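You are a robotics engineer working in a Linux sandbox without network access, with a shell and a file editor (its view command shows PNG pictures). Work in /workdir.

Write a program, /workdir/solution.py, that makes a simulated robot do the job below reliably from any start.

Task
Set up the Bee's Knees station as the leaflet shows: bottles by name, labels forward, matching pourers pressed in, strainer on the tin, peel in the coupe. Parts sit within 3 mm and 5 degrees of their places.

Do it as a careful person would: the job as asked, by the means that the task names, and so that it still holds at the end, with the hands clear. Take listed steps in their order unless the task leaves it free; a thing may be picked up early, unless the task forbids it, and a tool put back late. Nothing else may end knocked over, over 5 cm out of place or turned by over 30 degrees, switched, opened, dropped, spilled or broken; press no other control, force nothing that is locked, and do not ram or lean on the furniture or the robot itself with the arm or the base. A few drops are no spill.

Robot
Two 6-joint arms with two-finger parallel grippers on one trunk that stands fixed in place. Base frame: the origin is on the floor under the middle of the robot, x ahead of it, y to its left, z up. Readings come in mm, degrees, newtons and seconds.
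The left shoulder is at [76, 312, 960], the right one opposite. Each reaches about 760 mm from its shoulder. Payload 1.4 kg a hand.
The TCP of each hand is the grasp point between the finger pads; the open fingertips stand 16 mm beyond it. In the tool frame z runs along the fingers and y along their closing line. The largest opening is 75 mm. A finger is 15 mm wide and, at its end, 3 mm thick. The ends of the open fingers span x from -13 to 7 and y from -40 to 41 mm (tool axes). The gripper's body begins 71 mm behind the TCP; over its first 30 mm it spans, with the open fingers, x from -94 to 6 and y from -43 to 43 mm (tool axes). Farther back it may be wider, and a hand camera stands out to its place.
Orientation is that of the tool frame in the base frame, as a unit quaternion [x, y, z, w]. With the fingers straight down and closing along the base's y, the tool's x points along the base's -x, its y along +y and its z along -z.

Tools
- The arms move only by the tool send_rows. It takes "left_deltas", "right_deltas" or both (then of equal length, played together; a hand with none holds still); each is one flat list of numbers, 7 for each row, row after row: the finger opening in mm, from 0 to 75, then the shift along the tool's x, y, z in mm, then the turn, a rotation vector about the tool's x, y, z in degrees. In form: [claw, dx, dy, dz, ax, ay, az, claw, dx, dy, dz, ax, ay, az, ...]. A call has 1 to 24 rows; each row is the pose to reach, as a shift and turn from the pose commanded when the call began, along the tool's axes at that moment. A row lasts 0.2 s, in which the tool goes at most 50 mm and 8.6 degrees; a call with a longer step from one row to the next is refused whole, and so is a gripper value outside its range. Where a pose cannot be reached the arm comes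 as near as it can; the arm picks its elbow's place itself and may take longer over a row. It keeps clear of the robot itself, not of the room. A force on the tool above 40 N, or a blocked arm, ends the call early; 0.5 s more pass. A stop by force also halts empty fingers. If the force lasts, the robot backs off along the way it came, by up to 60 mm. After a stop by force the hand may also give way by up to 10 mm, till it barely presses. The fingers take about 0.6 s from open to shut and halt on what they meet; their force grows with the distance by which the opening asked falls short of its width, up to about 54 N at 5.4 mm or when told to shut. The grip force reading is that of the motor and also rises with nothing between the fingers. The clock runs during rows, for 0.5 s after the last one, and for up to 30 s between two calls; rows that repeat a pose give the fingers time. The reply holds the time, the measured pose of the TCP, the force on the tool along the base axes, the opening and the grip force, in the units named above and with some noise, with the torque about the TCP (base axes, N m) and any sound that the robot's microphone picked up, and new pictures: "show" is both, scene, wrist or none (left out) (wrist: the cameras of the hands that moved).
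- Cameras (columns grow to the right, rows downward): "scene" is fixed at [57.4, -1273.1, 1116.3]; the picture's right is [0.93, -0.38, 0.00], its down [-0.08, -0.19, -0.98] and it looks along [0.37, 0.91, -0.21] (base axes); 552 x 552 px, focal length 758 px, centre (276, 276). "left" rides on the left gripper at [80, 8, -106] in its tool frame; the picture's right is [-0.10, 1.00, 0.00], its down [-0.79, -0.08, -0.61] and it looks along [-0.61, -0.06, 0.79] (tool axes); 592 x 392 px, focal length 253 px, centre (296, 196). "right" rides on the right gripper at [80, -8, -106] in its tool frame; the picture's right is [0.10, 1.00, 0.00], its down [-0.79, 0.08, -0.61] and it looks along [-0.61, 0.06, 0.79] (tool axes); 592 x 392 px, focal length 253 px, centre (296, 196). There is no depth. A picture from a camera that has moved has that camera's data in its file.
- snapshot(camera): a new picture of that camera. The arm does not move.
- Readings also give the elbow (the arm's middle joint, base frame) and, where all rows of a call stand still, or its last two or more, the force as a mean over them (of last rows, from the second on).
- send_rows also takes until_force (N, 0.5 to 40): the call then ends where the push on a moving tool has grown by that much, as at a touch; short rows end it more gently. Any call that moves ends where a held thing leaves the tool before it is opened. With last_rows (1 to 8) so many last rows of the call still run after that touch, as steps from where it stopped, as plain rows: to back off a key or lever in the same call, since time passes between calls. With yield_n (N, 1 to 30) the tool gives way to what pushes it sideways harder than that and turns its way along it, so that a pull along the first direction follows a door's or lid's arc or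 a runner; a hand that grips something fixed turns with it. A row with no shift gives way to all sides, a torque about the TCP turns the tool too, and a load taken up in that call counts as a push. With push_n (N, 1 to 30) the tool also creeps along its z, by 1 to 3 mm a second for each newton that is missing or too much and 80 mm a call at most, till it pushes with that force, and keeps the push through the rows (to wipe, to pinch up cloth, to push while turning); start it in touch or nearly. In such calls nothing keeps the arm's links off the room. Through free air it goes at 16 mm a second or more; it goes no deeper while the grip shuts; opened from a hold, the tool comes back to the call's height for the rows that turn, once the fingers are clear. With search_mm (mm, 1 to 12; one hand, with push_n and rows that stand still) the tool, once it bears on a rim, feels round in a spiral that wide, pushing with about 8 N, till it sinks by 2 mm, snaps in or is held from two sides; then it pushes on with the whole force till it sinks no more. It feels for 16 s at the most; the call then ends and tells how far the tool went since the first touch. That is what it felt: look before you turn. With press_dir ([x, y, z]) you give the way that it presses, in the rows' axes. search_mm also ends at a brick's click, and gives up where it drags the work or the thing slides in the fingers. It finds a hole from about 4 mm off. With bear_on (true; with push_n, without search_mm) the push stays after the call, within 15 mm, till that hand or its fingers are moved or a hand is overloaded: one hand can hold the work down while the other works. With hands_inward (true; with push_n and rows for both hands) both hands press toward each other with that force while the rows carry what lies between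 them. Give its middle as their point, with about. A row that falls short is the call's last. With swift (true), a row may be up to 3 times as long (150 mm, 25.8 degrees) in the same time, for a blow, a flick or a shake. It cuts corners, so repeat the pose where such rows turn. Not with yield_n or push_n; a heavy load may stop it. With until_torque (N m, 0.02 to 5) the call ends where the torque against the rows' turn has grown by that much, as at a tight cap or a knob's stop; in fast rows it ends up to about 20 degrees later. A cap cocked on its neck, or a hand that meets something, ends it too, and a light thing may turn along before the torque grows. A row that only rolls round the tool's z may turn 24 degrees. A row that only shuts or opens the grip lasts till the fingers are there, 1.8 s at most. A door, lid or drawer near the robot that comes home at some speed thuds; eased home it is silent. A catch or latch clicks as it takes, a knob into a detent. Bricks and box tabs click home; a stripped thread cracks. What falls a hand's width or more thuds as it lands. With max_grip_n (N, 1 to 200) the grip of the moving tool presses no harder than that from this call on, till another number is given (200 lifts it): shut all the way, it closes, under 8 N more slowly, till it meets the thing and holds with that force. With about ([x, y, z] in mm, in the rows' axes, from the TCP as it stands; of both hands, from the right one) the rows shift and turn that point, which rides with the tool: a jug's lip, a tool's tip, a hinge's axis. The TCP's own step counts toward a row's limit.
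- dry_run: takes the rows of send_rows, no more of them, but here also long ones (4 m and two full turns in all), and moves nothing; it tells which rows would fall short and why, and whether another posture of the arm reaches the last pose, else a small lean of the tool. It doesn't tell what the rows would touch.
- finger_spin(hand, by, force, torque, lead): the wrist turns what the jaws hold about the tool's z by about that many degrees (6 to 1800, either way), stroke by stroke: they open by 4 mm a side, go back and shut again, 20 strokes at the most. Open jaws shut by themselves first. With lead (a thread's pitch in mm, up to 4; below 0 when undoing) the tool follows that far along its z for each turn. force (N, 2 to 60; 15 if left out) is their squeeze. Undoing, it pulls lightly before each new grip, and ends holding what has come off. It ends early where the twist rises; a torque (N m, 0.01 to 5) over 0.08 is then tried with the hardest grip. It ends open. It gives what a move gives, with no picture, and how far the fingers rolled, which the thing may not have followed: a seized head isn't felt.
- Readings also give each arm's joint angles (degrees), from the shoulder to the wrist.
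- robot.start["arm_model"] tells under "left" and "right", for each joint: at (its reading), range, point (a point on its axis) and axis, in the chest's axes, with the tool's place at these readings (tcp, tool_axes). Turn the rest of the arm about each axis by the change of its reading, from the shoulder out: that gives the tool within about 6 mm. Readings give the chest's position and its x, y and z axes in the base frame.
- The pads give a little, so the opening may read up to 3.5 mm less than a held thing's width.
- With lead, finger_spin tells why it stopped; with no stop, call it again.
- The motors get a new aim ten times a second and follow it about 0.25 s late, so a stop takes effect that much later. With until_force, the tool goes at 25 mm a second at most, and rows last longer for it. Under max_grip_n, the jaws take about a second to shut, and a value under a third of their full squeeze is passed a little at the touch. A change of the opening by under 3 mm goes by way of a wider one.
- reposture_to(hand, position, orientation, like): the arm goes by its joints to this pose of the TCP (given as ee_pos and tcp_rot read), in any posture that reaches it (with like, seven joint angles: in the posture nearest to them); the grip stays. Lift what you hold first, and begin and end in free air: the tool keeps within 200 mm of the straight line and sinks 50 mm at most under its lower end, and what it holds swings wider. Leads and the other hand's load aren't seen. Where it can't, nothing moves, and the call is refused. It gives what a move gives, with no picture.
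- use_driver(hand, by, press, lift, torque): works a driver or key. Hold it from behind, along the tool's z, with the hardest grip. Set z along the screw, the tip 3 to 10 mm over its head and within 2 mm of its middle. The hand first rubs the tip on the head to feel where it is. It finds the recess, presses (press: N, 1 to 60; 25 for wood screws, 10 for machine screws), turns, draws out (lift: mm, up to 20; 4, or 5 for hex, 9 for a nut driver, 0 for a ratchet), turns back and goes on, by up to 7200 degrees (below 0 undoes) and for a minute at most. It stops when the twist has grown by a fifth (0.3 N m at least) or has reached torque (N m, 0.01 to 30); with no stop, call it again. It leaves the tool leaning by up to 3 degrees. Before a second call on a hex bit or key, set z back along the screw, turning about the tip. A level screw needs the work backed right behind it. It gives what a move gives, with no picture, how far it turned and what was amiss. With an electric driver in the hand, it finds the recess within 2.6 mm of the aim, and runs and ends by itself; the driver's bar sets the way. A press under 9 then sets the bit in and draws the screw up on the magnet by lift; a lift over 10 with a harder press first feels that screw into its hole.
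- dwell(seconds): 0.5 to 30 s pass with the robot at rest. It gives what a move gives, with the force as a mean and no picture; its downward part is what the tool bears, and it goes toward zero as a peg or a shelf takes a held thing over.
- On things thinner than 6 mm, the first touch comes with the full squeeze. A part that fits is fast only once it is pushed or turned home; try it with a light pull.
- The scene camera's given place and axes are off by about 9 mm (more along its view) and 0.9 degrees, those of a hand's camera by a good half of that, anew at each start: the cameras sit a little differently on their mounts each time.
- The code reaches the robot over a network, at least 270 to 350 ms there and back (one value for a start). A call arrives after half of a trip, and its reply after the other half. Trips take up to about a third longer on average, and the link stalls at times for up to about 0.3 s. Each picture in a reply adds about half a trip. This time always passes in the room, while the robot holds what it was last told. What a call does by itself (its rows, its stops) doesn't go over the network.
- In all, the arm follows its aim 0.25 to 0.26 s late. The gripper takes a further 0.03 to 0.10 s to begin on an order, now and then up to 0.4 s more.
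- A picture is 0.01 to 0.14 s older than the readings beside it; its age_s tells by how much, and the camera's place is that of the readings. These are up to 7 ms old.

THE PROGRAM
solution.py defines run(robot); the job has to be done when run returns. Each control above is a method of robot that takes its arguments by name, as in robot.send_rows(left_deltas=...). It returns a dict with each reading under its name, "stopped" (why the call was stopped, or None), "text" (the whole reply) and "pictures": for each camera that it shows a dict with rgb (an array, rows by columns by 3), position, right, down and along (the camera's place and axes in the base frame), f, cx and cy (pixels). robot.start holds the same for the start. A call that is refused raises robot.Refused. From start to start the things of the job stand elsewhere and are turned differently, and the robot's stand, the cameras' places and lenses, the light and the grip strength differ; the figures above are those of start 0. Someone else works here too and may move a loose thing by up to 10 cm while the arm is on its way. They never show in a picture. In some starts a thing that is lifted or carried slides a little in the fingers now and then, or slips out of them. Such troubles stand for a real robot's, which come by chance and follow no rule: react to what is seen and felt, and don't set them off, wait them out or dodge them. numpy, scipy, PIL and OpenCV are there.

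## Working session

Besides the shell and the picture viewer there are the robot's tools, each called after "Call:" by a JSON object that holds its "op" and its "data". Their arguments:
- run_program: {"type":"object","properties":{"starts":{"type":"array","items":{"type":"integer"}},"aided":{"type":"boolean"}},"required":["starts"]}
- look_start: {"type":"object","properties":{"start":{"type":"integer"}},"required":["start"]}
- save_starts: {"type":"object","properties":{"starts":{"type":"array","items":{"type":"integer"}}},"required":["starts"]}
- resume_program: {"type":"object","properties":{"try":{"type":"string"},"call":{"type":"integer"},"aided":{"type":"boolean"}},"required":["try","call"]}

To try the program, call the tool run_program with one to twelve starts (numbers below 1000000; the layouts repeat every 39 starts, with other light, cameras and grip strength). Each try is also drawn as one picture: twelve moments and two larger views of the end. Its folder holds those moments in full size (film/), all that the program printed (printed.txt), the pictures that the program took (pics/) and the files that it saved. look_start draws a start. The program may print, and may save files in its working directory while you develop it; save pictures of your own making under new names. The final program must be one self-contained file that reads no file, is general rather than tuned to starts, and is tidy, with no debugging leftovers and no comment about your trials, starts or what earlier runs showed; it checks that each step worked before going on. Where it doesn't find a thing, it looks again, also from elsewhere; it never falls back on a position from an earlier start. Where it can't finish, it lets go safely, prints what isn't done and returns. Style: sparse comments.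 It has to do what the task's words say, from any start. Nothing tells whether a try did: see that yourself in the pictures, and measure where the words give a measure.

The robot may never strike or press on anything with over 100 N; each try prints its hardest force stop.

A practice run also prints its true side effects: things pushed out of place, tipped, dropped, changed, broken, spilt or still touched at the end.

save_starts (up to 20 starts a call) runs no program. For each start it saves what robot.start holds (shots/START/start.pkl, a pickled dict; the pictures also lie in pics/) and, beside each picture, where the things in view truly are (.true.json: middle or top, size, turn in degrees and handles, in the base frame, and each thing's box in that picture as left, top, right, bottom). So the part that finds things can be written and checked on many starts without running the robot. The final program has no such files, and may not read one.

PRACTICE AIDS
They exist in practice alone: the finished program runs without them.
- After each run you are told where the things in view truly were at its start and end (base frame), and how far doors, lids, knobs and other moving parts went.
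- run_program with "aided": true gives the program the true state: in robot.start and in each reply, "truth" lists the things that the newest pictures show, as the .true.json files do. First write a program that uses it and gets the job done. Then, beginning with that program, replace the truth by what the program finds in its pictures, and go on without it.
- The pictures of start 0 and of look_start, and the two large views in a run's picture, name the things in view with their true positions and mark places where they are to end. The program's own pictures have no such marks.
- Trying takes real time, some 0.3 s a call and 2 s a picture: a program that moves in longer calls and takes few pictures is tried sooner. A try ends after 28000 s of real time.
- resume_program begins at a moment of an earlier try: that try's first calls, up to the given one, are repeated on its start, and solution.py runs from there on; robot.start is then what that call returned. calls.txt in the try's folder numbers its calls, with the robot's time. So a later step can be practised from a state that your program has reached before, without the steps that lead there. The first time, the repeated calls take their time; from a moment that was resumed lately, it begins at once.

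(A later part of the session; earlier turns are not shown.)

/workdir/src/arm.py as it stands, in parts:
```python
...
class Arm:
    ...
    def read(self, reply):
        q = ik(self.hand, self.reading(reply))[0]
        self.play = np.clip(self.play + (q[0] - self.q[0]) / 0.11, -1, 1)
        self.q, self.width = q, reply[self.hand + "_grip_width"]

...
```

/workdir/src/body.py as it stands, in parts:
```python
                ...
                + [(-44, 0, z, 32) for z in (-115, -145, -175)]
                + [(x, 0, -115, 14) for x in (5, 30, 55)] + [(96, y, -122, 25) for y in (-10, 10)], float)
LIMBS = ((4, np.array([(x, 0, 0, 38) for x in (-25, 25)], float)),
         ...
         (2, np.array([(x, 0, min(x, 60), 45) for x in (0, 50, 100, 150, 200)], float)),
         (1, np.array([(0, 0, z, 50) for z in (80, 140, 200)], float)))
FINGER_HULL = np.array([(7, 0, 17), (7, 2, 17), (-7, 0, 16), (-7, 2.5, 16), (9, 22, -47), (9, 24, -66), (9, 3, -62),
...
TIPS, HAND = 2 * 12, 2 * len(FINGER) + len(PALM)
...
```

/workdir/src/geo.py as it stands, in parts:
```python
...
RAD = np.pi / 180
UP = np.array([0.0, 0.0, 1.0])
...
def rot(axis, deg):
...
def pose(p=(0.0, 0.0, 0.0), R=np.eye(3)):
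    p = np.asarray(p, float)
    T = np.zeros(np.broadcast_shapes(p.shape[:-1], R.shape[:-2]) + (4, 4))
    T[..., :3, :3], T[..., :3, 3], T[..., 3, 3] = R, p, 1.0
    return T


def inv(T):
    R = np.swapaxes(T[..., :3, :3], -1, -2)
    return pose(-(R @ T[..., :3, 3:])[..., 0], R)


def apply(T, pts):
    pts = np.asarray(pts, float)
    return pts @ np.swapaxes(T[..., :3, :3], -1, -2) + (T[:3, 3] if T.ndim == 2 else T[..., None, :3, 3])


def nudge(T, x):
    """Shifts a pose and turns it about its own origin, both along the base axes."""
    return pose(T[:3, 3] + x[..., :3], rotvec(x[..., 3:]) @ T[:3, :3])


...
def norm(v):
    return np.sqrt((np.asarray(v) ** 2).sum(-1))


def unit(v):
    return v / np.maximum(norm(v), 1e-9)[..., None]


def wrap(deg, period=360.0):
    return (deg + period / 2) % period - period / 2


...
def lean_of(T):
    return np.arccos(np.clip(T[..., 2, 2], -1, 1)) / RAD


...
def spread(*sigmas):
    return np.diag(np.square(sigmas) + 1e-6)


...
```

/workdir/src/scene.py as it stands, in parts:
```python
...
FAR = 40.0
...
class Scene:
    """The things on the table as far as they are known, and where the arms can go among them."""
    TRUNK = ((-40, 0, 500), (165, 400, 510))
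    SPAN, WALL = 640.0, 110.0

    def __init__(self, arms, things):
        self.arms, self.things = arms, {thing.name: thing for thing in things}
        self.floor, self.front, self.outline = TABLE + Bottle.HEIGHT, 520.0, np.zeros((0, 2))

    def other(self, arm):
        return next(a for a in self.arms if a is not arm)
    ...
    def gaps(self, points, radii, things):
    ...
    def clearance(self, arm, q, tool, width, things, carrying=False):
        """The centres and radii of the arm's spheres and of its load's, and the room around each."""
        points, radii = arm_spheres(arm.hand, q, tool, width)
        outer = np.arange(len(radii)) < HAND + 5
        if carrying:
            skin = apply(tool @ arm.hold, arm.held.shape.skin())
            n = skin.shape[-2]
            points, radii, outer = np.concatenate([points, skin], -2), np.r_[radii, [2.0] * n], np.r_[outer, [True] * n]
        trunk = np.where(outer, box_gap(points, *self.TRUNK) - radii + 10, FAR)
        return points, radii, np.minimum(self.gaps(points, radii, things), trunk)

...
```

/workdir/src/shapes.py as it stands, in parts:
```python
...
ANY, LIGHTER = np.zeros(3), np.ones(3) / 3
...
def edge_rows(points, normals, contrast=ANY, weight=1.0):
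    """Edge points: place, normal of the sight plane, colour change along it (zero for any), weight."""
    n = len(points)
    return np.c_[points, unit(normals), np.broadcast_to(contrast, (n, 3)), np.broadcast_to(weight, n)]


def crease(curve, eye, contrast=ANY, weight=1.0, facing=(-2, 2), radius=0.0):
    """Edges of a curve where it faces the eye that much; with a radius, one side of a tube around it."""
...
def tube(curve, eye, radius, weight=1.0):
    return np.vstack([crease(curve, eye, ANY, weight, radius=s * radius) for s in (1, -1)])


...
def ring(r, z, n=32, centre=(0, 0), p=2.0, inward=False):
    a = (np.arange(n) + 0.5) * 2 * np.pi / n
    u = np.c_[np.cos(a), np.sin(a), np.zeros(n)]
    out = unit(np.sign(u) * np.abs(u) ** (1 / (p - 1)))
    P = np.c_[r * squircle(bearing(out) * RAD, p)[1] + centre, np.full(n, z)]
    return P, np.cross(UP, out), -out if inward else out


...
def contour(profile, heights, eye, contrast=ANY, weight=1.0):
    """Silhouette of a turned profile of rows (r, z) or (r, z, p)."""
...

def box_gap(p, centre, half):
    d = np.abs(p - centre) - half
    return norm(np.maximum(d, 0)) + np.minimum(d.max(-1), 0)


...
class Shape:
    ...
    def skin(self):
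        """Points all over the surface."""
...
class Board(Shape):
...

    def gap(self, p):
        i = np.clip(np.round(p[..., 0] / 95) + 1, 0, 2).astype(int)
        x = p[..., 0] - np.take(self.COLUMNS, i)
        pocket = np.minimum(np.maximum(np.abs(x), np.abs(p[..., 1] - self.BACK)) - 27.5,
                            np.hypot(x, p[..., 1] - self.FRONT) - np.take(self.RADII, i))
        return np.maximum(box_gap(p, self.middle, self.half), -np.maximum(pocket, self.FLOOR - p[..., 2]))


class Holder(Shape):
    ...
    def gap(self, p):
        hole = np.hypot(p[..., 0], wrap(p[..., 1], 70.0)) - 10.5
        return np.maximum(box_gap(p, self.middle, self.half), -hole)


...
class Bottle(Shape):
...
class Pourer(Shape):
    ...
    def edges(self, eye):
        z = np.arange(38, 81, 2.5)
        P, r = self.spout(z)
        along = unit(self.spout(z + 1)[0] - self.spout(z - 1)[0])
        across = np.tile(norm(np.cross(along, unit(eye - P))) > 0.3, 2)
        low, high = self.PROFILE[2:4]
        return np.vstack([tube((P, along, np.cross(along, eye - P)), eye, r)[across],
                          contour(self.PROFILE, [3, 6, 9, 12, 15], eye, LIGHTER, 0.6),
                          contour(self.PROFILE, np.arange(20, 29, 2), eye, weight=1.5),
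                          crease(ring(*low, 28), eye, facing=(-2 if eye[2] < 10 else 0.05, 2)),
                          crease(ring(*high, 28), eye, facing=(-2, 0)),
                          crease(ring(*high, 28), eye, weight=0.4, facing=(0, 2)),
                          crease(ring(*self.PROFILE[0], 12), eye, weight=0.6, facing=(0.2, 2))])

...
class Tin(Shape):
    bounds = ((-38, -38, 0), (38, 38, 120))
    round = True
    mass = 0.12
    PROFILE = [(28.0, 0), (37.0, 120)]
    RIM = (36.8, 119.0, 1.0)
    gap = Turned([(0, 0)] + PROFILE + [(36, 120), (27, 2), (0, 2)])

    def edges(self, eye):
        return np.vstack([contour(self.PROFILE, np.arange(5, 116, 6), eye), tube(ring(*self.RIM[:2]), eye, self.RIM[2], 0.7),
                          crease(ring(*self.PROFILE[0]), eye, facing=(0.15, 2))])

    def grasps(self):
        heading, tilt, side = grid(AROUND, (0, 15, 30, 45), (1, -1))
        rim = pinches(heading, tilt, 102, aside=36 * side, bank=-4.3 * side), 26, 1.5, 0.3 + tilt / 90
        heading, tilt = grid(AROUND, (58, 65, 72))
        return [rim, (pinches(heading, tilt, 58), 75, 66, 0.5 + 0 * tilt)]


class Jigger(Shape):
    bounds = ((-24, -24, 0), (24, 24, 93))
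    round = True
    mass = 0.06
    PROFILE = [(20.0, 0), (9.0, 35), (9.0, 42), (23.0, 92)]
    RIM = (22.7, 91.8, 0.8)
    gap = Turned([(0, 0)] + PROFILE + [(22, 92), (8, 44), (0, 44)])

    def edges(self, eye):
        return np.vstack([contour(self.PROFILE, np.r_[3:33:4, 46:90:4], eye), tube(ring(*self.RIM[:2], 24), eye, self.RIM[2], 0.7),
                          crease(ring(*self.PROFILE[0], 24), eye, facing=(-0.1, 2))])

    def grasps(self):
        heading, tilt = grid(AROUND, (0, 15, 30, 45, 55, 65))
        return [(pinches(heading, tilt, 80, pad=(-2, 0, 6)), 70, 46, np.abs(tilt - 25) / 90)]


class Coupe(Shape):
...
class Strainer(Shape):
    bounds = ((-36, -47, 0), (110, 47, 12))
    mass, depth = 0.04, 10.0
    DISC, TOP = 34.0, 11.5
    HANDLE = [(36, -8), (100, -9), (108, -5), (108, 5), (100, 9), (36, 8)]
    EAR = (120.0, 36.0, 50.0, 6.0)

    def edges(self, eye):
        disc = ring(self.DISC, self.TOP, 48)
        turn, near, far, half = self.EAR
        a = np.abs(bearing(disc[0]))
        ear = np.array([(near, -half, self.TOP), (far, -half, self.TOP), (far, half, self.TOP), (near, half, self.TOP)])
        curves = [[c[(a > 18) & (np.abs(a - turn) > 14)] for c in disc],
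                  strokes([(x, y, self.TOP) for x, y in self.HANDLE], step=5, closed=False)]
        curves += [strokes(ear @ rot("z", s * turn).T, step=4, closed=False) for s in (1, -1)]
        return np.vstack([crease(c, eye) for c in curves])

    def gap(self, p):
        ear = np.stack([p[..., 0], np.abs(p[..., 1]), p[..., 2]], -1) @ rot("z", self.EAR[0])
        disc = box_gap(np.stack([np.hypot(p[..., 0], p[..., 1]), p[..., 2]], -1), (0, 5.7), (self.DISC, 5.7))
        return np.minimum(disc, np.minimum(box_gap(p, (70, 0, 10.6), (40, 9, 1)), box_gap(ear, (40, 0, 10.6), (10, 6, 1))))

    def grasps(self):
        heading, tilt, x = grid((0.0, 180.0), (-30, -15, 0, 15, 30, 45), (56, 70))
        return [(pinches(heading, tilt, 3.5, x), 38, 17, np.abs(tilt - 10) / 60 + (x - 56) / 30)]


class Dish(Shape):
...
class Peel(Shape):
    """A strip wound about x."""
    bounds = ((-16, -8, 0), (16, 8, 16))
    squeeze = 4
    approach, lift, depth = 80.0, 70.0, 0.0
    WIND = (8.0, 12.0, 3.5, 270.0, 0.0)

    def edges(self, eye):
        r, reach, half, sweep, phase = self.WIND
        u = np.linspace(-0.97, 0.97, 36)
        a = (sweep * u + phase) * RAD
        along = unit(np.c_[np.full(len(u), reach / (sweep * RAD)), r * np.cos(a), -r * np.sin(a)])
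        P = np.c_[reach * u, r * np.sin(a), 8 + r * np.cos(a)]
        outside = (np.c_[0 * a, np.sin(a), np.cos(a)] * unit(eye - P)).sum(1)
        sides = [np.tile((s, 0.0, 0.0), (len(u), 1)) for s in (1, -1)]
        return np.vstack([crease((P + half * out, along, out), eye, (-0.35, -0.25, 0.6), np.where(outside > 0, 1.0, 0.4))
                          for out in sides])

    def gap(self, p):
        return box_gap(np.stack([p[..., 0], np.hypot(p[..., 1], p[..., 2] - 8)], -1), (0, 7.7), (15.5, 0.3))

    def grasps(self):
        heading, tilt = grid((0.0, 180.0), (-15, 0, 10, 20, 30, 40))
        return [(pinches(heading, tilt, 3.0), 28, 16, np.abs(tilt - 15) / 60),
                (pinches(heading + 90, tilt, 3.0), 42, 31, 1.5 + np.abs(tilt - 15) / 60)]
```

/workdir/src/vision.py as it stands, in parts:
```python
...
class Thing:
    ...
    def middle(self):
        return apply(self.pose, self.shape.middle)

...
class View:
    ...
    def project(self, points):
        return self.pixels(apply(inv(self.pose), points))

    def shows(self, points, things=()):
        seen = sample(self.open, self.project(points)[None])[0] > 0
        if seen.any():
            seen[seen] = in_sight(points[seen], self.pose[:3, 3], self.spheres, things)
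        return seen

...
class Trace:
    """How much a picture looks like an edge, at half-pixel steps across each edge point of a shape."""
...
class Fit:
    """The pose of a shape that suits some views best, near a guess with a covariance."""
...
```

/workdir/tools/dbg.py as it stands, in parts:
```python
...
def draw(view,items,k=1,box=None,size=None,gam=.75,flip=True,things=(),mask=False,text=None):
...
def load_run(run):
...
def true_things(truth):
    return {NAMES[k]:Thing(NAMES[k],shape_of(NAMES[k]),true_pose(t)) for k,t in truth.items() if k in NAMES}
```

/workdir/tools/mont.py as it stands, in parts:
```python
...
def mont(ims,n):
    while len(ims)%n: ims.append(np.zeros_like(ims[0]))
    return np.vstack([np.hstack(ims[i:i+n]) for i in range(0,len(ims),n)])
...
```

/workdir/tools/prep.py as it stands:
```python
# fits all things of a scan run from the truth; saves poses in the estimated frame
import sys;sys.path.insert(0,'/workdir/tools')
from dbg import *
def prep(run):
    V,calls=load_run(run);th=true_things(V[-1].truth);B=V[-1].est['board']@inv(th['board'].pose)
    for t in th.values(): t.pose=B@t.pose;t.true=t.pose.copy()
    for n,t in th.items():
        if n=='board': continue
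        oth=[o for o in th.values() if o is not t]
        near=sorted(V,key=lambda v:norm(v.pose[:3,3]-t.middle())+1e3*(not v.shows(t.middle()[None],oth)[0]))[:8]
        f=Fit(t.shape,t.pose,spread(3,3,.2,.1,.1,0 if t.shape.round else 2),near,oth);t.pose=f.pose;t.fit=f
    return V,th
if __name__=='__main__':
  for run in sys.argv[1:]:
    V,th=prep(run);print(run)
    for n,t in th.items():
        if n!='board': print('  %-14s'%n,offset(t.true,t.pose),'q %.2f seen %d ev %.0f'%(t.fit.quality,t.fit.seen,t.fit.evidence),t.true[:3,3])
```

```bash
cd /workdir && python - <<'EOF'
s=open('src/body.py').read()
s=s.replace("+ [(x, 0, -115, 14) for x in (5, 30, 55)] + [(96, y, -122, 25) for y in (-10, 10)], float)","+ [(x, 0, -123, 11) for x in (5, 30, 55)] + [(90, y, -119, 19) for y in (-8, 8)], float)")
s=s.replace("(1, np.array([(0, 0, z, 50) for z in (80, 140, 200)], float)))","(1, np.array([(0, 0, z, 52) for z in (50, 100, 150, 200)], float)),\n         (0, np.array([(5, 0, z, 62) for z in (-60, 0)], float)))")
open('src/body.py','w').write(s)
s=open('src/scene.py').read()
s=s.replace("TRUNK = ((-40, 0, 500), (165, 400, 510))","TRUNK, MAST = ((0, 0, 400), (160, 420, 460)), 45.0")
s=s.replace("""        trunk = np.where(outer, box_gap(points, *self.TRUNK) - radii + 10, FAR)
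        return points, radii, np.minimum(self.gaps(points, radii, things), trunk)""","""        trunk = np.minimum(box_gap(points, *self.TRUNK), norm(points[..., :2]) - self.MAST)
        for k in upper_arm:
            trunk = np.minimum(trunk, norm(points - points[..., k, None, :]) - radii[k])
        return points, radii, np.minimum(self.gaps(points, radii, things), np.where(outer, trunk - radii, FAR))""")
s=s.replace("outer = np.arange(len(radii)) < HAND + 5","outer, upper_arm = np.arange(len(radii)) < HAND + 5, range(len(radii) - 6, len(radii))")
open('src/scene.py','w').write(s)
s=open('src/geo.py').read()
s=s.replace("return np.sqrt((np.asarray(v) ** 2).sum(-1))","return np.sqrt(np.einsum(\"...i,...i\", v, v))")
open('src/geo.py','w').write(s)
EOF
cat > /tmp/crop.py <<'EOF'
import sys;sys.path.insert(0,'/workdir/tools')
from prep import *
ims=[]
for a in sys.argv[2:]:
    run,n=a.split(':');run=run if 'start' in run else '010_start'+run
    V,_=load_run(run);th=true_things(V[-1].truth);B=V[-1].est['board']@inv(th['board'].pose)
    t=th[[k for k in th if n in k][0]];c=apply(B,t.middle())
    for v in sorted(V,key=lambda v:norm(v.pose[:3,3]-c)+1e3*(not v.shows(c[None])[0]))[:int(sys.argv[1])]:
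        u=v.project(c);h=norm(t.shape.half)*1.5*v.f/apply(inv(v.pose),c)[2];k=200/h
        ims.append(cv2.warpAffine(v.rgb[:,:,::-1],np.array([[-k,0,200+k*u[0]],[0,-k,200+k*u[1]]]),(400,400),flags=cv2.INTER_CUBIC))
cv2.imwrite('v/a.png',mont(ims,4))
EOF
python /tmp/crop.py 4 12:peel 19:peel 22:orange 31:orange
```

```text
(no output)
```

View /workdir/v/a.png

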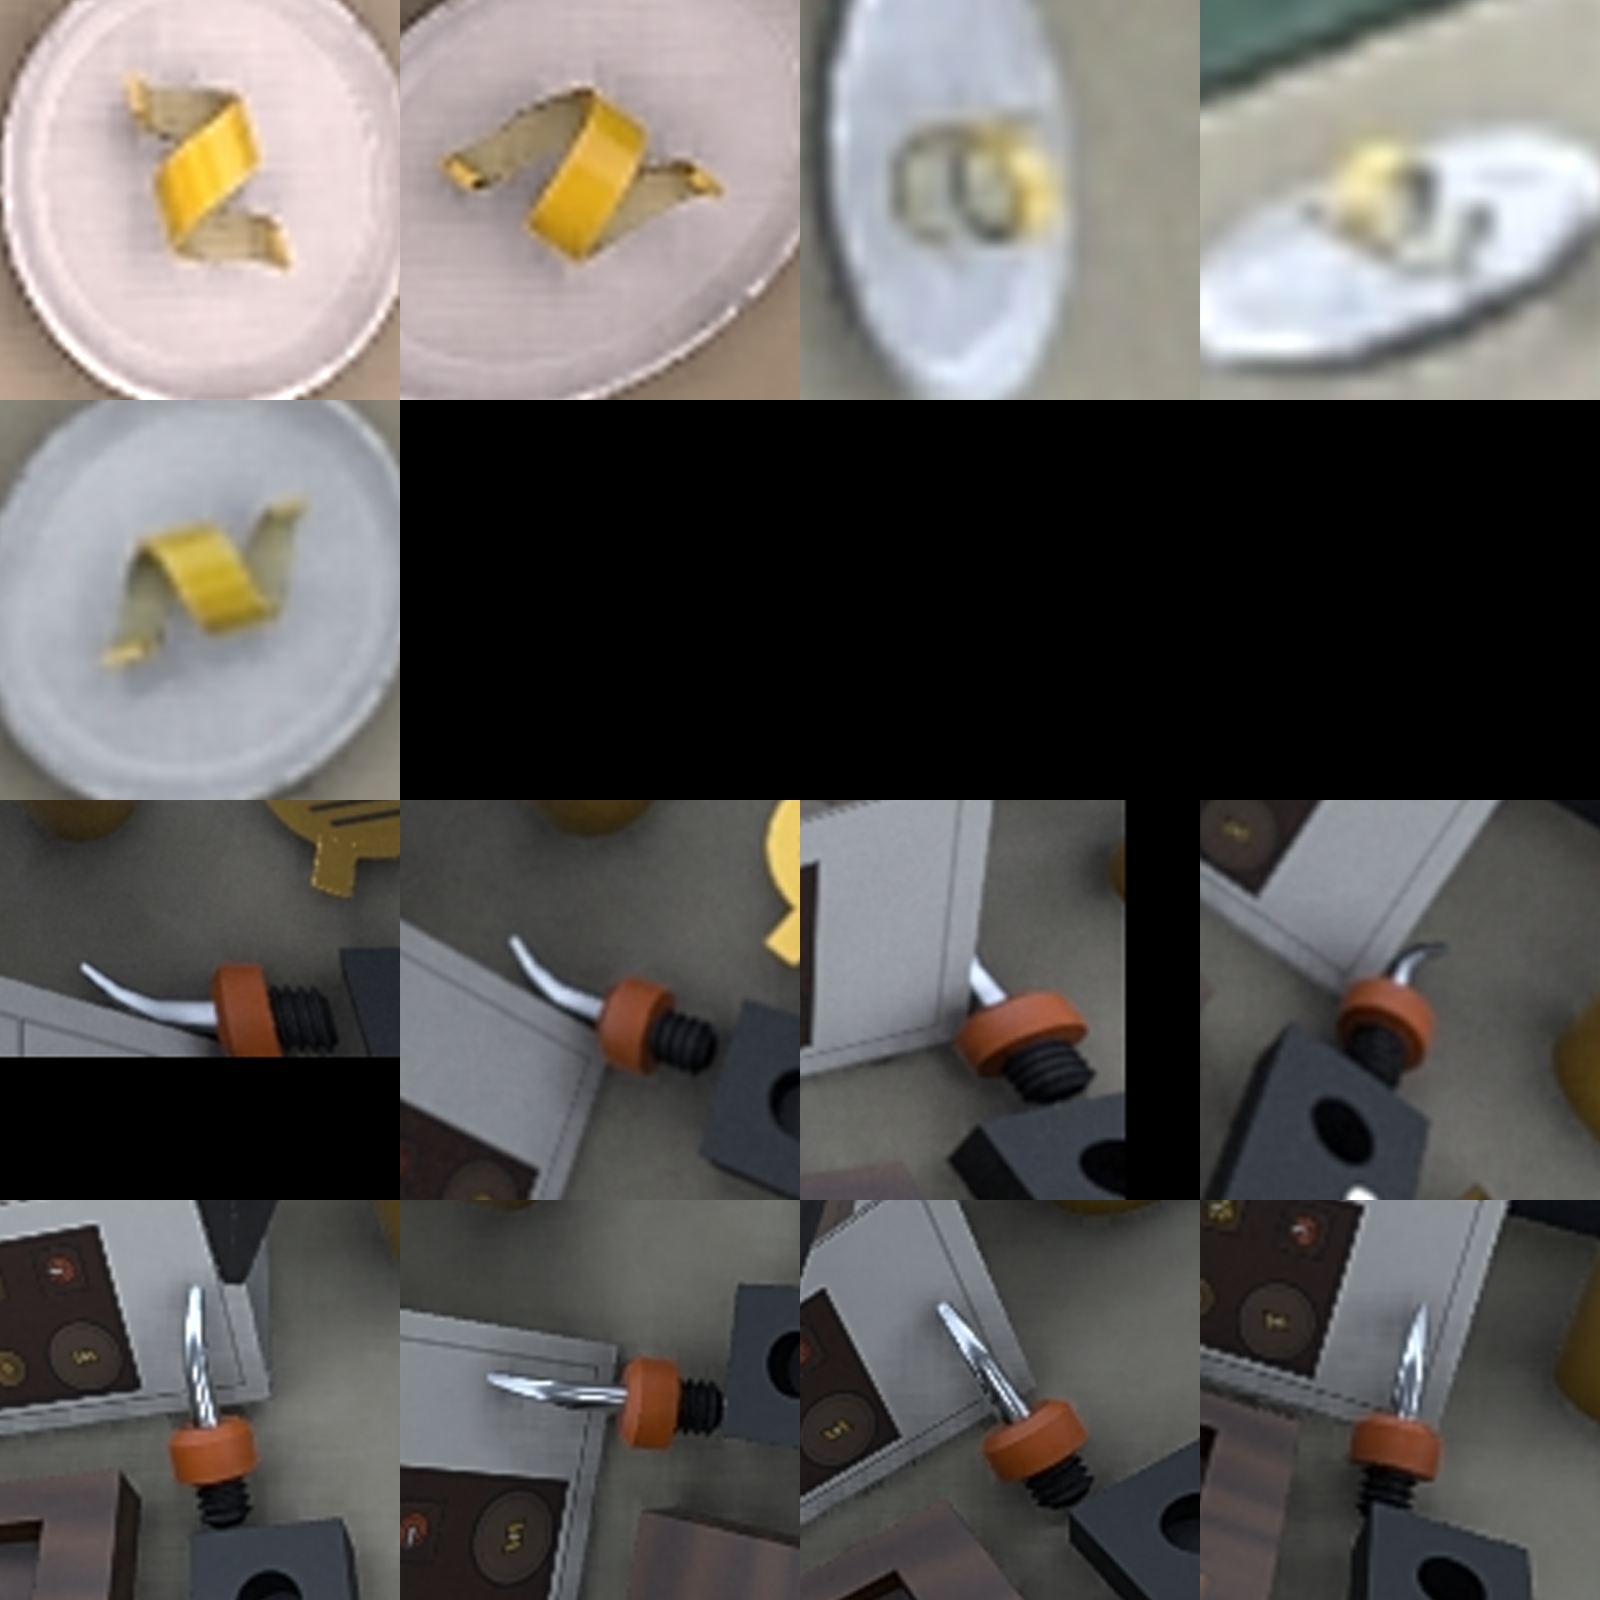

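```bash
cd /workdir && python - <<'EOF'
s=open('src/shapes.py').read()
s=s.replace('''def box_gap(p, centre, half):''','''def past_disc(rows, eye, r, z):
    """The edge points that a level disc does not hide."""
    share = (z - rows[:, 2]) / (eye[2] - rows[:, 2] + 1e-9)
    return rows[(share < 1e-3) | (share > 1) | (norm(rows[:, :2] + share[:, None] * (eye[:2] - rows[:, :2])) > r)]


def box_gap(p, centre, half):''')
a=s.index("        low, high = self.PROFILE[2:4]");b=s.index("    def gap(self, p):\n        centre, r = self.spout")
s=s[:a]+'''        low, high, top = self.PROFILE[2:]
        rows = np.vstack([tube((P, along, np.cross(along, eye - P)), eye, r)[across],
                          contour(self.PROFILE, [3, 6, 9, 12, 15], eye, LIGHTER, 0.6),
                          contour(self.PROFILE, np.arange(20, 29, 2), eye, weight=1.5),
                          crease(ring(*low, 28), eye, facing=(-2 if eye[2] < 10 else 0.05, 2)),
                          crease(ring(*high, 28), eye, facing=(-0.75, 0)),
                          crease(ring(*high, 28), eye, weight=0.4, facing=(0, 2)),
                          crease(ring(*top, 20), eye, weight=0.6, facing=(-2, -0.75)),
                          crease(ring(*self.PROFILE[0], 12), eye, weight=0.6, facing=(0.2, 2) if eye[2] > 0 else (-2, 0))])
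        return past_disc(past_disc(rows, eye, low[0] - 0.3, low[1] + 0.5), eye, high[0] - 0.3, high[1] - 0.5)

'''+s[b:]
s=s.replace('''        return np.vstack([contour(self.PROFILE, np.r_[3:33:4, 46:90:4], eye), tube(ring(*self.RIM[:2], 24), eye, self.RIM[2], 0.7),
                          crease(ring(*self.PROFILE[0], 24), eye, facing=(-0.1, 2))])''','''        body = np.vstack([contour(self.PROFILE, np.r_[3:33:4, 46:90:4], eye), crease(ring(*self.PROFILE[0], 24), eye, facing=(-0.1, 2))])
        return np.vstack([past_disc(body, eye, *self.RIM[:2]), tube(ring(*self.RIM[:2], 24), eye, self.RIM[2], 0.7)])''')
s=s.replace("WIND = (8.0, 12.0, 3.5, 270.0, 0.0)","WIND = (7.5, 12.5, 3.5, -285.0, 0.0)")
s=s.replace('''        return np.vstack([crease((P + half * out, along, out)''','''        half = half * (1 - taper * u * u)[:, None]
        return np.vstack([crease((P + half * out, along, out)''').replace("r, reach, half, sweep, phase = self.WIND","r, reach, half, sweep, phase, taper = self.WIND").replace("-285.0, 0.0)","-285.0, 0.0, 0.3)")
open('src/shapes.py','w').write(s)
EOF
cat > tools/refine.py <<'EOF'
import sys;sys.path.insert(0,'/workdir/tools')
from prep import *
def polish(shape,T,cov,views,oth=()):
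    f=Fit.__new__(Fit);f.traces=[t for t in (Trace(v,shape,T,cov*0,oth,5) for v in views) if len(t.weight)>5]
    if not f.traces: return T,0,1e-6
    x=f.polish(np.zeros(6),np.zeros(6),np.linalg.inv(cov));return nudge(T,x),f.evidence,f.seen
def search(setp,p,steps,cases,cov,rounds=4):
    "cases: [shape,T,views]"
    p=np.array(p,float);steps=np.array(steps,float)
    def ev(p,keep=False):
        setp(*p);r=[polish(c[0],c[1],cov,c[2]) for c in cases]
        if keep:
            for c,x in zip(cases,r): c[1]=x[0]
        return sum(x[1] for x in r)/sum(x[2] for x in r)
    for k in range(rounds):
        e=ev(p,True);e=ev(p)
        if k==0: print('start %.3f'%e)
        for i in range(len(p)):
            d=np.eye(len(p))[i]*steps[i];a,b=ev(p-d),ev(p+d);c=a+b-2*e
            s=np.clip((a-b)/(2*c),-1.5,1.5) if c<0 else np.sign(b-a)*1.5
            e2=ev(p+s*d);e,s=max((e,0),(e2,s),(a,-1),(b,1));p=p+s*d
        print('%.3f'%e,p,flush=True);steps*=.8
    setp(*p);return p
def gather(runs,keys,nv=3,far=330):
    C={k:[] for k in keys}
    for r in runs:
        V,th=prep('010_start%d'%r)
        for n,t in th.items():
            for k in keys:
                if k in n and t.fit.quality>(.05 if k=='peel' else .36):
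                    oth=[o for o in th.values() if o is not t];sk=apply(t.pose,t.shape.skin())
                    vs=sorted([v for v in V if norm(v.pose[:3,3]-t.middle())<far and v.shows(sk,oth).mean()>.85],key=lambda v:norm(v.pose[:3,3]-t.middle()))[:nv]
                    if len(vs)>1: C[k].append([t.shape,t.pose,vs])
    return C
EOF
cat > /tmp/r1.py <<'EOF'
import sys;sys.path.insert(0,'/workdir/tools')
from refine import *
C=gather([5,9,12,15,18,21],['peel','strainer','jigger','tin','dish','coupe'],far=380);print({k:len(v) for k,v in C.items()})
cov=spread(1,1,.02,.02,.02,1)
def f(*p): Peel.WIND=p
print('peel');search(f,Peel.WIND,[.5,1,.5,15,10,.15],C['peel'],spread(1,1,.3,3,1,3),6)
def f(d,w0,w1,x1,x2,w2,t,n,fa,h,top): Strainer.DISC=d;Strainer.TOP=top;Strainer.HANDLE=[(38,-w0),(x1,-w1),(x2,-w2),(x2,w2),(x1,w1),(38,w0)];Strainer.EAR=(t,n,fa,h)
print('strainer');search(f,[34,8,9,100,108,5,120,36,50,6,11.5],[.6,.6,.6,2,.7,1,1,.5,.7,.6,.6],C['strainer'],cov)
def f(a,b,c,d,r,z,t): Jigger.PROFILE=[(a,0),(b,35),(c,42),(d,92)];Jigger.RIM=(r,z,t)
print('jigger');search(f,[20,9,9,23,22.7,91.8,.8],[.5]*6+[.2],C['jigger'],cov)
def f(a,b,r,z,t): Tin.PROFILE=[(a,0),(b,120)];Tin.RIM=(r,z,t)
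print('tin');search(f,[28,37,36.8,119,1],[.5]*4+[.2],C['tin'],cov)
def f(*p): Dish.RIM=p
print('dish');search(f,Dish.RIM,[.5,.5],C['dish'],cov)
def f(*p): Coupe.RIM=p
print('coupe');search(f,Coupe.RIM,[.5,.5,.2],C['coupe'],cov)
ims=[draw(v,[(s,T)],box='auto',size=400) for k in ('peel','strainer') for s,T,vs in C[k][:4 if k=='peel' else 2] for v in vs[:2]]
cv2.imwrite('v/a.png',mont(ims,4))
EOF
time python /tmp/r1.py
```

```text
{'peel': 4, 'strainer': 4, 'jigger': 6, 'tin': 4, 'dish': 3, 'coupe': 2}
peel
start 0.163
0.242 [   7.     13.5     4.25 -262.5   -10.      0.15]
0.263 [   7.21   12.7     4.65 -251.55  -18.      0.27]
0.267 [   7.21   12.06    4.76 -251.55  -17.28    0.27]
0.269 [   6.96   12.06    4.77 -247.92  -15.84    0.27]
0.272 [   7.     11.81    4.78 -241.78  -11.75    0.33]
0.276 [   7.     11.48    4.8  -236.87  -11.75    0.28]
strainer
start 0.514
0.540 [ 34.01   8.6    9.9  103.   108.     4.54 120.25  36.    50.     6.    11.08]
0.542 [ 34.01   8.41  10.16 103.   108.22   4.52 120.25  36.    50.     6.    11.08]
0.543 [ 33.99   8.41  10.55 103.   108.23   4.52 120.25  36.    50.     6.    11.08]
0.543 [ 33.97   8.34  10.55 102.89 108.23   4.52 120.25  36.    50.     6.    11.17]
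jigger
start 0.449
0.461 [20.    9.    8.43 23.35 22.8  92.12  0.5 ]
0.467 [20.06  9.15  8.03 23.26 22.8  92.03  0.37]
0.474 [20.06  9.15  8.03 23.26 22.8  91.55  0.18]
0.477 [19.94  9.23  8.28 23.52 22.8  91.55  0.15]
tin
start 0.391
0.406 [ 27.46  37.75  37.   118.87   1.05]
0.407 [ 27.06  37.75  37.06 119.27   1.06]
0.407 [ 26.74  37.69  36.84 119.59   1.06]
0.410 [ 26.74  37.6   37.   119.6    1.06]
dish
start 0.641
0.655 [32.2   7.71]
0.656 [32.2   7.31]
0.657 [32.18  7.63]
0.655 [32.16  7.89]
coupe
start 0.276
0.281 [ 43.31 117.     1.33]
0.282 [ 43.32 116.83   1.33]
0.282 [ 43.33 116.74   1.33]
0.281 [ 43.33 116.56   1.33]
real	0m19.718s
user	0m26.828s
sys	0m0.345s
```

View /workdir/v/a.png

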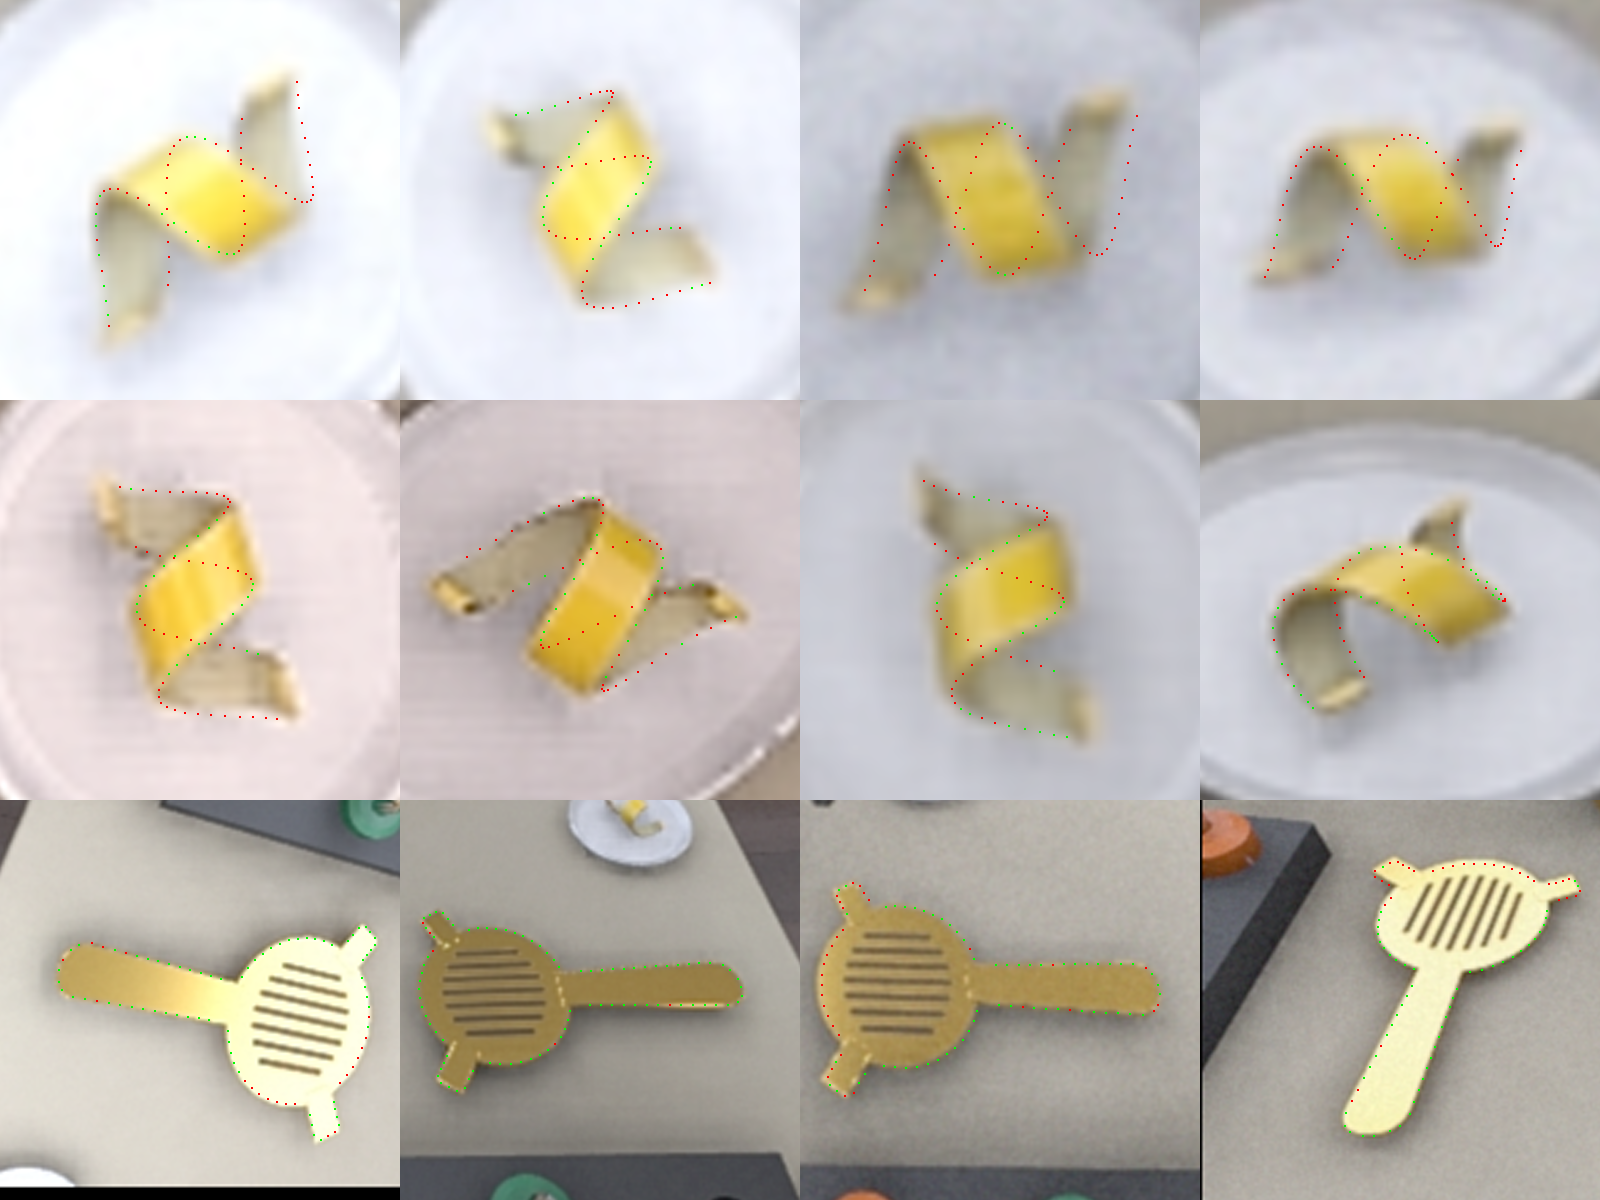

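```bash
cd /workdir && python - <<'EOF'
s=open('src/shapes.py').read()
a=s.index("    WIND = (");b=s.index("    def gap(self, p):\n        return box_gap(np.stack([p[..., 0], np.hypot(p[..., 1], p[..., 2] - 8)]")
s=s[:a]+'''    WIND = (7.5, 12.0, 4.2, -280.0, 0.0)
    ZEST = np.array([-0.35, -0.25, 0.6])

    def edges(self, eye):
        r, reach, half, sweep, phase = self.WIND
        u = np.linspace(-0.97, 0.97, 44)
        a = (sweep * u + phase) * RAD
        radial, x = np.c_[0 * a, np.sin(a), np.cos(a)], np.tile((1.0, 0, 0), (len(u), 1))
        P, along = reach * u[:, None] * x + r * radial + 8 * UP, unit(reach / (sweep * RAD) * x + r * np.cross(radial, x))
        ray = unit(eye - P)
        face = (radial * ray).sum(1)
        rows = []
        for side in (x, -x):
            through = P + half * side - (2 * r * face / (1.001 - ray[:, 0] ** 2))[:, None] * ray
            turn = np.arctan2(through[:, 1], through[:, 2] - 8) / RAD - phase - sweep * through[:, 0] / reach
            hidden = (face < 0) & (np.abs(wrap(turn) * reach / sweep) < half) & (np.abs(through[:, 0]) < reach + half)
            rows.append(crease((P + half * side, along, side), eye, np.outer(face > 0, self.ZEST))[~hidden])
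        for i in np.flatnonzero(face[1:] * face[:-1] < 0):
            share = face[i] / (face[i] - face[i + 1])
            at, out = (v[i] + share * (v[i + 1] - v[i]) for v in (P, radial))
            rows.append(edge_rows(at + 0.5 * out + np.outer((-2.5, 0, 2.5), x[0]), np.tile(out, (3, 1)), self.ZEST, 1.5))
        return np.vstack(rows)

'''+s[b:]
s=s.replace("DISC, TOP = 34.0, 11.5","DISC, TOP = 34.0, 11.2").replace("HANDLE = [(36, -8), (100, -9), (108, -5), (108, 5), (100, 9), (36, 8)]","HANDLE = [(38, -8.2), (101, -10.5), (108.5, -4.5), (108.5, 4.5), (101, 10.5), (38, 8.2)]")
s=s.replace("PROFILE = [(20.0, 0), (9.0, 35), (9.0, 42), (23.0, 92)]\n    RIM = (22.7, 91.8, 0.8)","PROFILE = [(20.0, 0), (9.0, 35), (8.4, 42), (23.3, 92)]\n    RIM = (22.8, 92.0, 0.5)")
s=s.replace("PROFILE = [(28.0, 0), (37.0, 120)]\n    RIM = (36.8, 119.0, 1.0)","PROFILE = [(27.3, 0), (37.5, 120)]\n    RIM = (37.0, 119.2, 1.05)")
open('src/shapes.py','w').write(s)
EOF
cat > /tmp/r1.py <<'EOF'
import sys;sys.path.insert(0,'/workdir/tools')
from refine import *
C=gather([5,9,12,15,18,21,22,30,31],['peel','pourer','bottle'],far=380);print({k:len(v) for k,v in C.items()})
cov=spread(1,1,.02,.02,.02,1)
def f(*p): Peel.WIND=p
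print('peel');search(f,Peel.WIND,[.5,.6,.4,10,10],C['peel'],spread(1,1,.3,3,1,2),6)
P=C['pourer'][::2]
for r,R in((22,rot('y',95)@rot('z',90)),(31,rot('y',70)),(15,rot('y',95)@rot('z',90)),(30,rot('y',95)@rot('z',90))):
    V,th=prep('010_start%d'%r);t=th['orange pourer'];oth=[o for o in th.values() if o is not t];c=apply(t.true,t.shape.middle)
    vs=sorted([v for v in V if v.shows(c[None],oth)[0]],key=lambda v:norm(v.pose[:3,3]-c))[:5]
    fs=[Fit(t.shape,pose(c,rot('z',y)@R@rot('z',s))@pose(-t.shape.middle),spread(5,5,3,15,8,12),vs,oth) for y in(-50,-25,0,25) for s in (0,90,180,270)]
    b=max(fs,key=lambda f:f.evidence);print(r,b.quality,b.pose,lean_of(b.pose));P+=[[t.shape,b.pose,vs]]*(2*(b.quality>.4))
def f(p0,p1,r,z0,z1,r2,z2,x2,x3,x4,x5,r0,r3,r5): 
    Pourer.PROFILE=[(p0,0),(p1,z0-.1),(r,z0),(r,z1),(r2,z2)];Pourer.SPOUT=np.array([(0,34,r0),(0,44,r0*.7+r3*.3),(x2,52,r0*.4+r3*.6),(x3,62,r3),(x4,72,(r3+r5)/2),(x5,81.5,r5)])
print('pourer');search(f,[8,9.6,15,18,30,10,34,-1,-3.6,-8,-14,4.6,3.9,2.9],[.5]*14,P,spread(1,1,.1,.1,.1,1),5)
ims=[draw(v,[(s,T)],box='auto',size=400) for s,T,vs in C['peel'][:2]+P[-5::2]+P[:1] for v in vs[:2]]
def f(a,b,c,d,e,n,lr,lz,lt,qr,qz,p,l0,l1,l2,l3): 
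    Bottle.PROFILE=[(a,0,p),(a,85,p),(b,97,1.33),(c,112,1.55),(d,125,1.85),(e,136,2),(n,146,2),(n,165,2),(15.3,167,2),(15.3,170,2)];Bottle.LIP=(lr,lz,lt);Bottle.LIQUID=(qr,qz);Bottle.LABEL=(l0,l1,l2,l3)
print('bottle');search(f,[26,24.8,21,16.5,14.5,14,13.5,168.5,1.7,24,80,1.25,17,30,55.5,74],[.5]*8+[.3,.6,1.5,.05,.5,.7,.7,.7],C['bottle'],cov,5)
ims+=[draw(v,[(s,T)],box='auto',size=400) for s,T,vs in C['bottle'][1:5] for v in vs[1:2]]
cv2.imwrite('v/a.png',mont(ims,4))
EOF
time python /tmp/r1.py
```

```text
{'peel': 5, 'pourer': 19, 'bottle': 18}
peel
start 0.314
0.365 [   7.13   12.9     4.44 -265.    -10.  ]
0.373 [   7.29   12.42    4.44 -261.28  -13.08]
0.375 [   7.25   12.42    4.44 -261.28  -13.08]
0.375 [   7.21   12.42    4.44 -261.28  -13.08]
0.376 [   7.27   12.42    4.44 -261.28  -13.08]
0.376 [   7.28   12.42    4.44 -261.28  -13.08]
22 0.37478567228127924 [[   0.03   -0.04    1.    501.71]
 [   0.46    0.89    0.02 -271.76]
 [  -0.89    0.46    0.04  754.59]
 [   0.      0.      0.      1.  ]] 87.5061863970516
31 0.4307415745842033 [[  -0.67   -0.09    0.74  557.2 ]
 [   0.18   -0.98    0.05 -195.56]
 [   0.72    0.17    0.68  744.77]
 [   0.      0.      0.      1.  ]] 47.50924486820176
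15 0.19509710381572565 [[   0.02   -0.83    0.55  632.05]
 [   0.04   -0.55   -0.83 -291.7 ]
 [   1.      0.04    0.02  758.82]
 [   0.      0.      0.      1.  ]] 88.99160642131042
30 0.16455884744163837 [[   0.06    0.28    0.96  496.71]
 [   0.17   -0.95    0.27 -282.74]
 [   0.98    0.15   -0.1   758.35]
 [   0.      0.      0.      1.  ]] 95.8590399742603
pourer
start 0.376
0.393 [  8.     9.1   15.    17.5   29.97  10.75  33.84  -0.54  -2.85  -7.8  -14.5    4.52   3.15   2.5 ]
0.394 [  8.     8.92  15.02  17.5   29.97  11.35  33.68  -0.54  -2.85  -7.8  -14.34   4.52   3.15   2.34]
0.396 [  7.97   8.44  15.04  17.46  29.98  11.83  33.59  -0.54  -2.85  -8.12 -14.26   4.8    3.15   2.34]
0.396 [  7.97   8.44  15.04  17.46  29.98  12.21  33.51  -0.54  -2.85  -8.19 -14.     4.8    3.15   2.34]
0.396 [  7.94   8.44  15.04  17.46  29.9   12.52  33.3   -0.59  -2.65  -8.19 -14.     4.8    3.35   2.34]
bottle
start 0.288
0.299 [ 25.5   24.51  21.03  17.25  14.    14.18  13.5  168.5    1.64  23.9   78.32   1.25  17.49  30.    55.5   73.3 ]
0.305 [ 25.57  24.91  20.63  17.25  14.25  14.58  13.48 168.83   1.64  23.8   77.7    1.25  17.49  30.    55.79  72.74]
0.312 [ 25.56  24.43  20.63  17.57  14.73  14.62  13.48 168.97   1.64  23.57  77.7    1.25  17.81  30.    55.79  72.96]
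0.310 [ 25.52  24.17  20.75  17.57  14.74  14.62  13.48 168.97   1.64  23.57  77.6    1.25  17.56  30.    55.43  72.96]
0.314 [ 25.52  24.2   20.75  17.57  14.84  14.62  13.45 168.97   1.59  23.57  77.63   1.25  17.25  30.    55.14  72.68]
real	1m34.060s
user	1m54.572s
sys	0m0.397s
```

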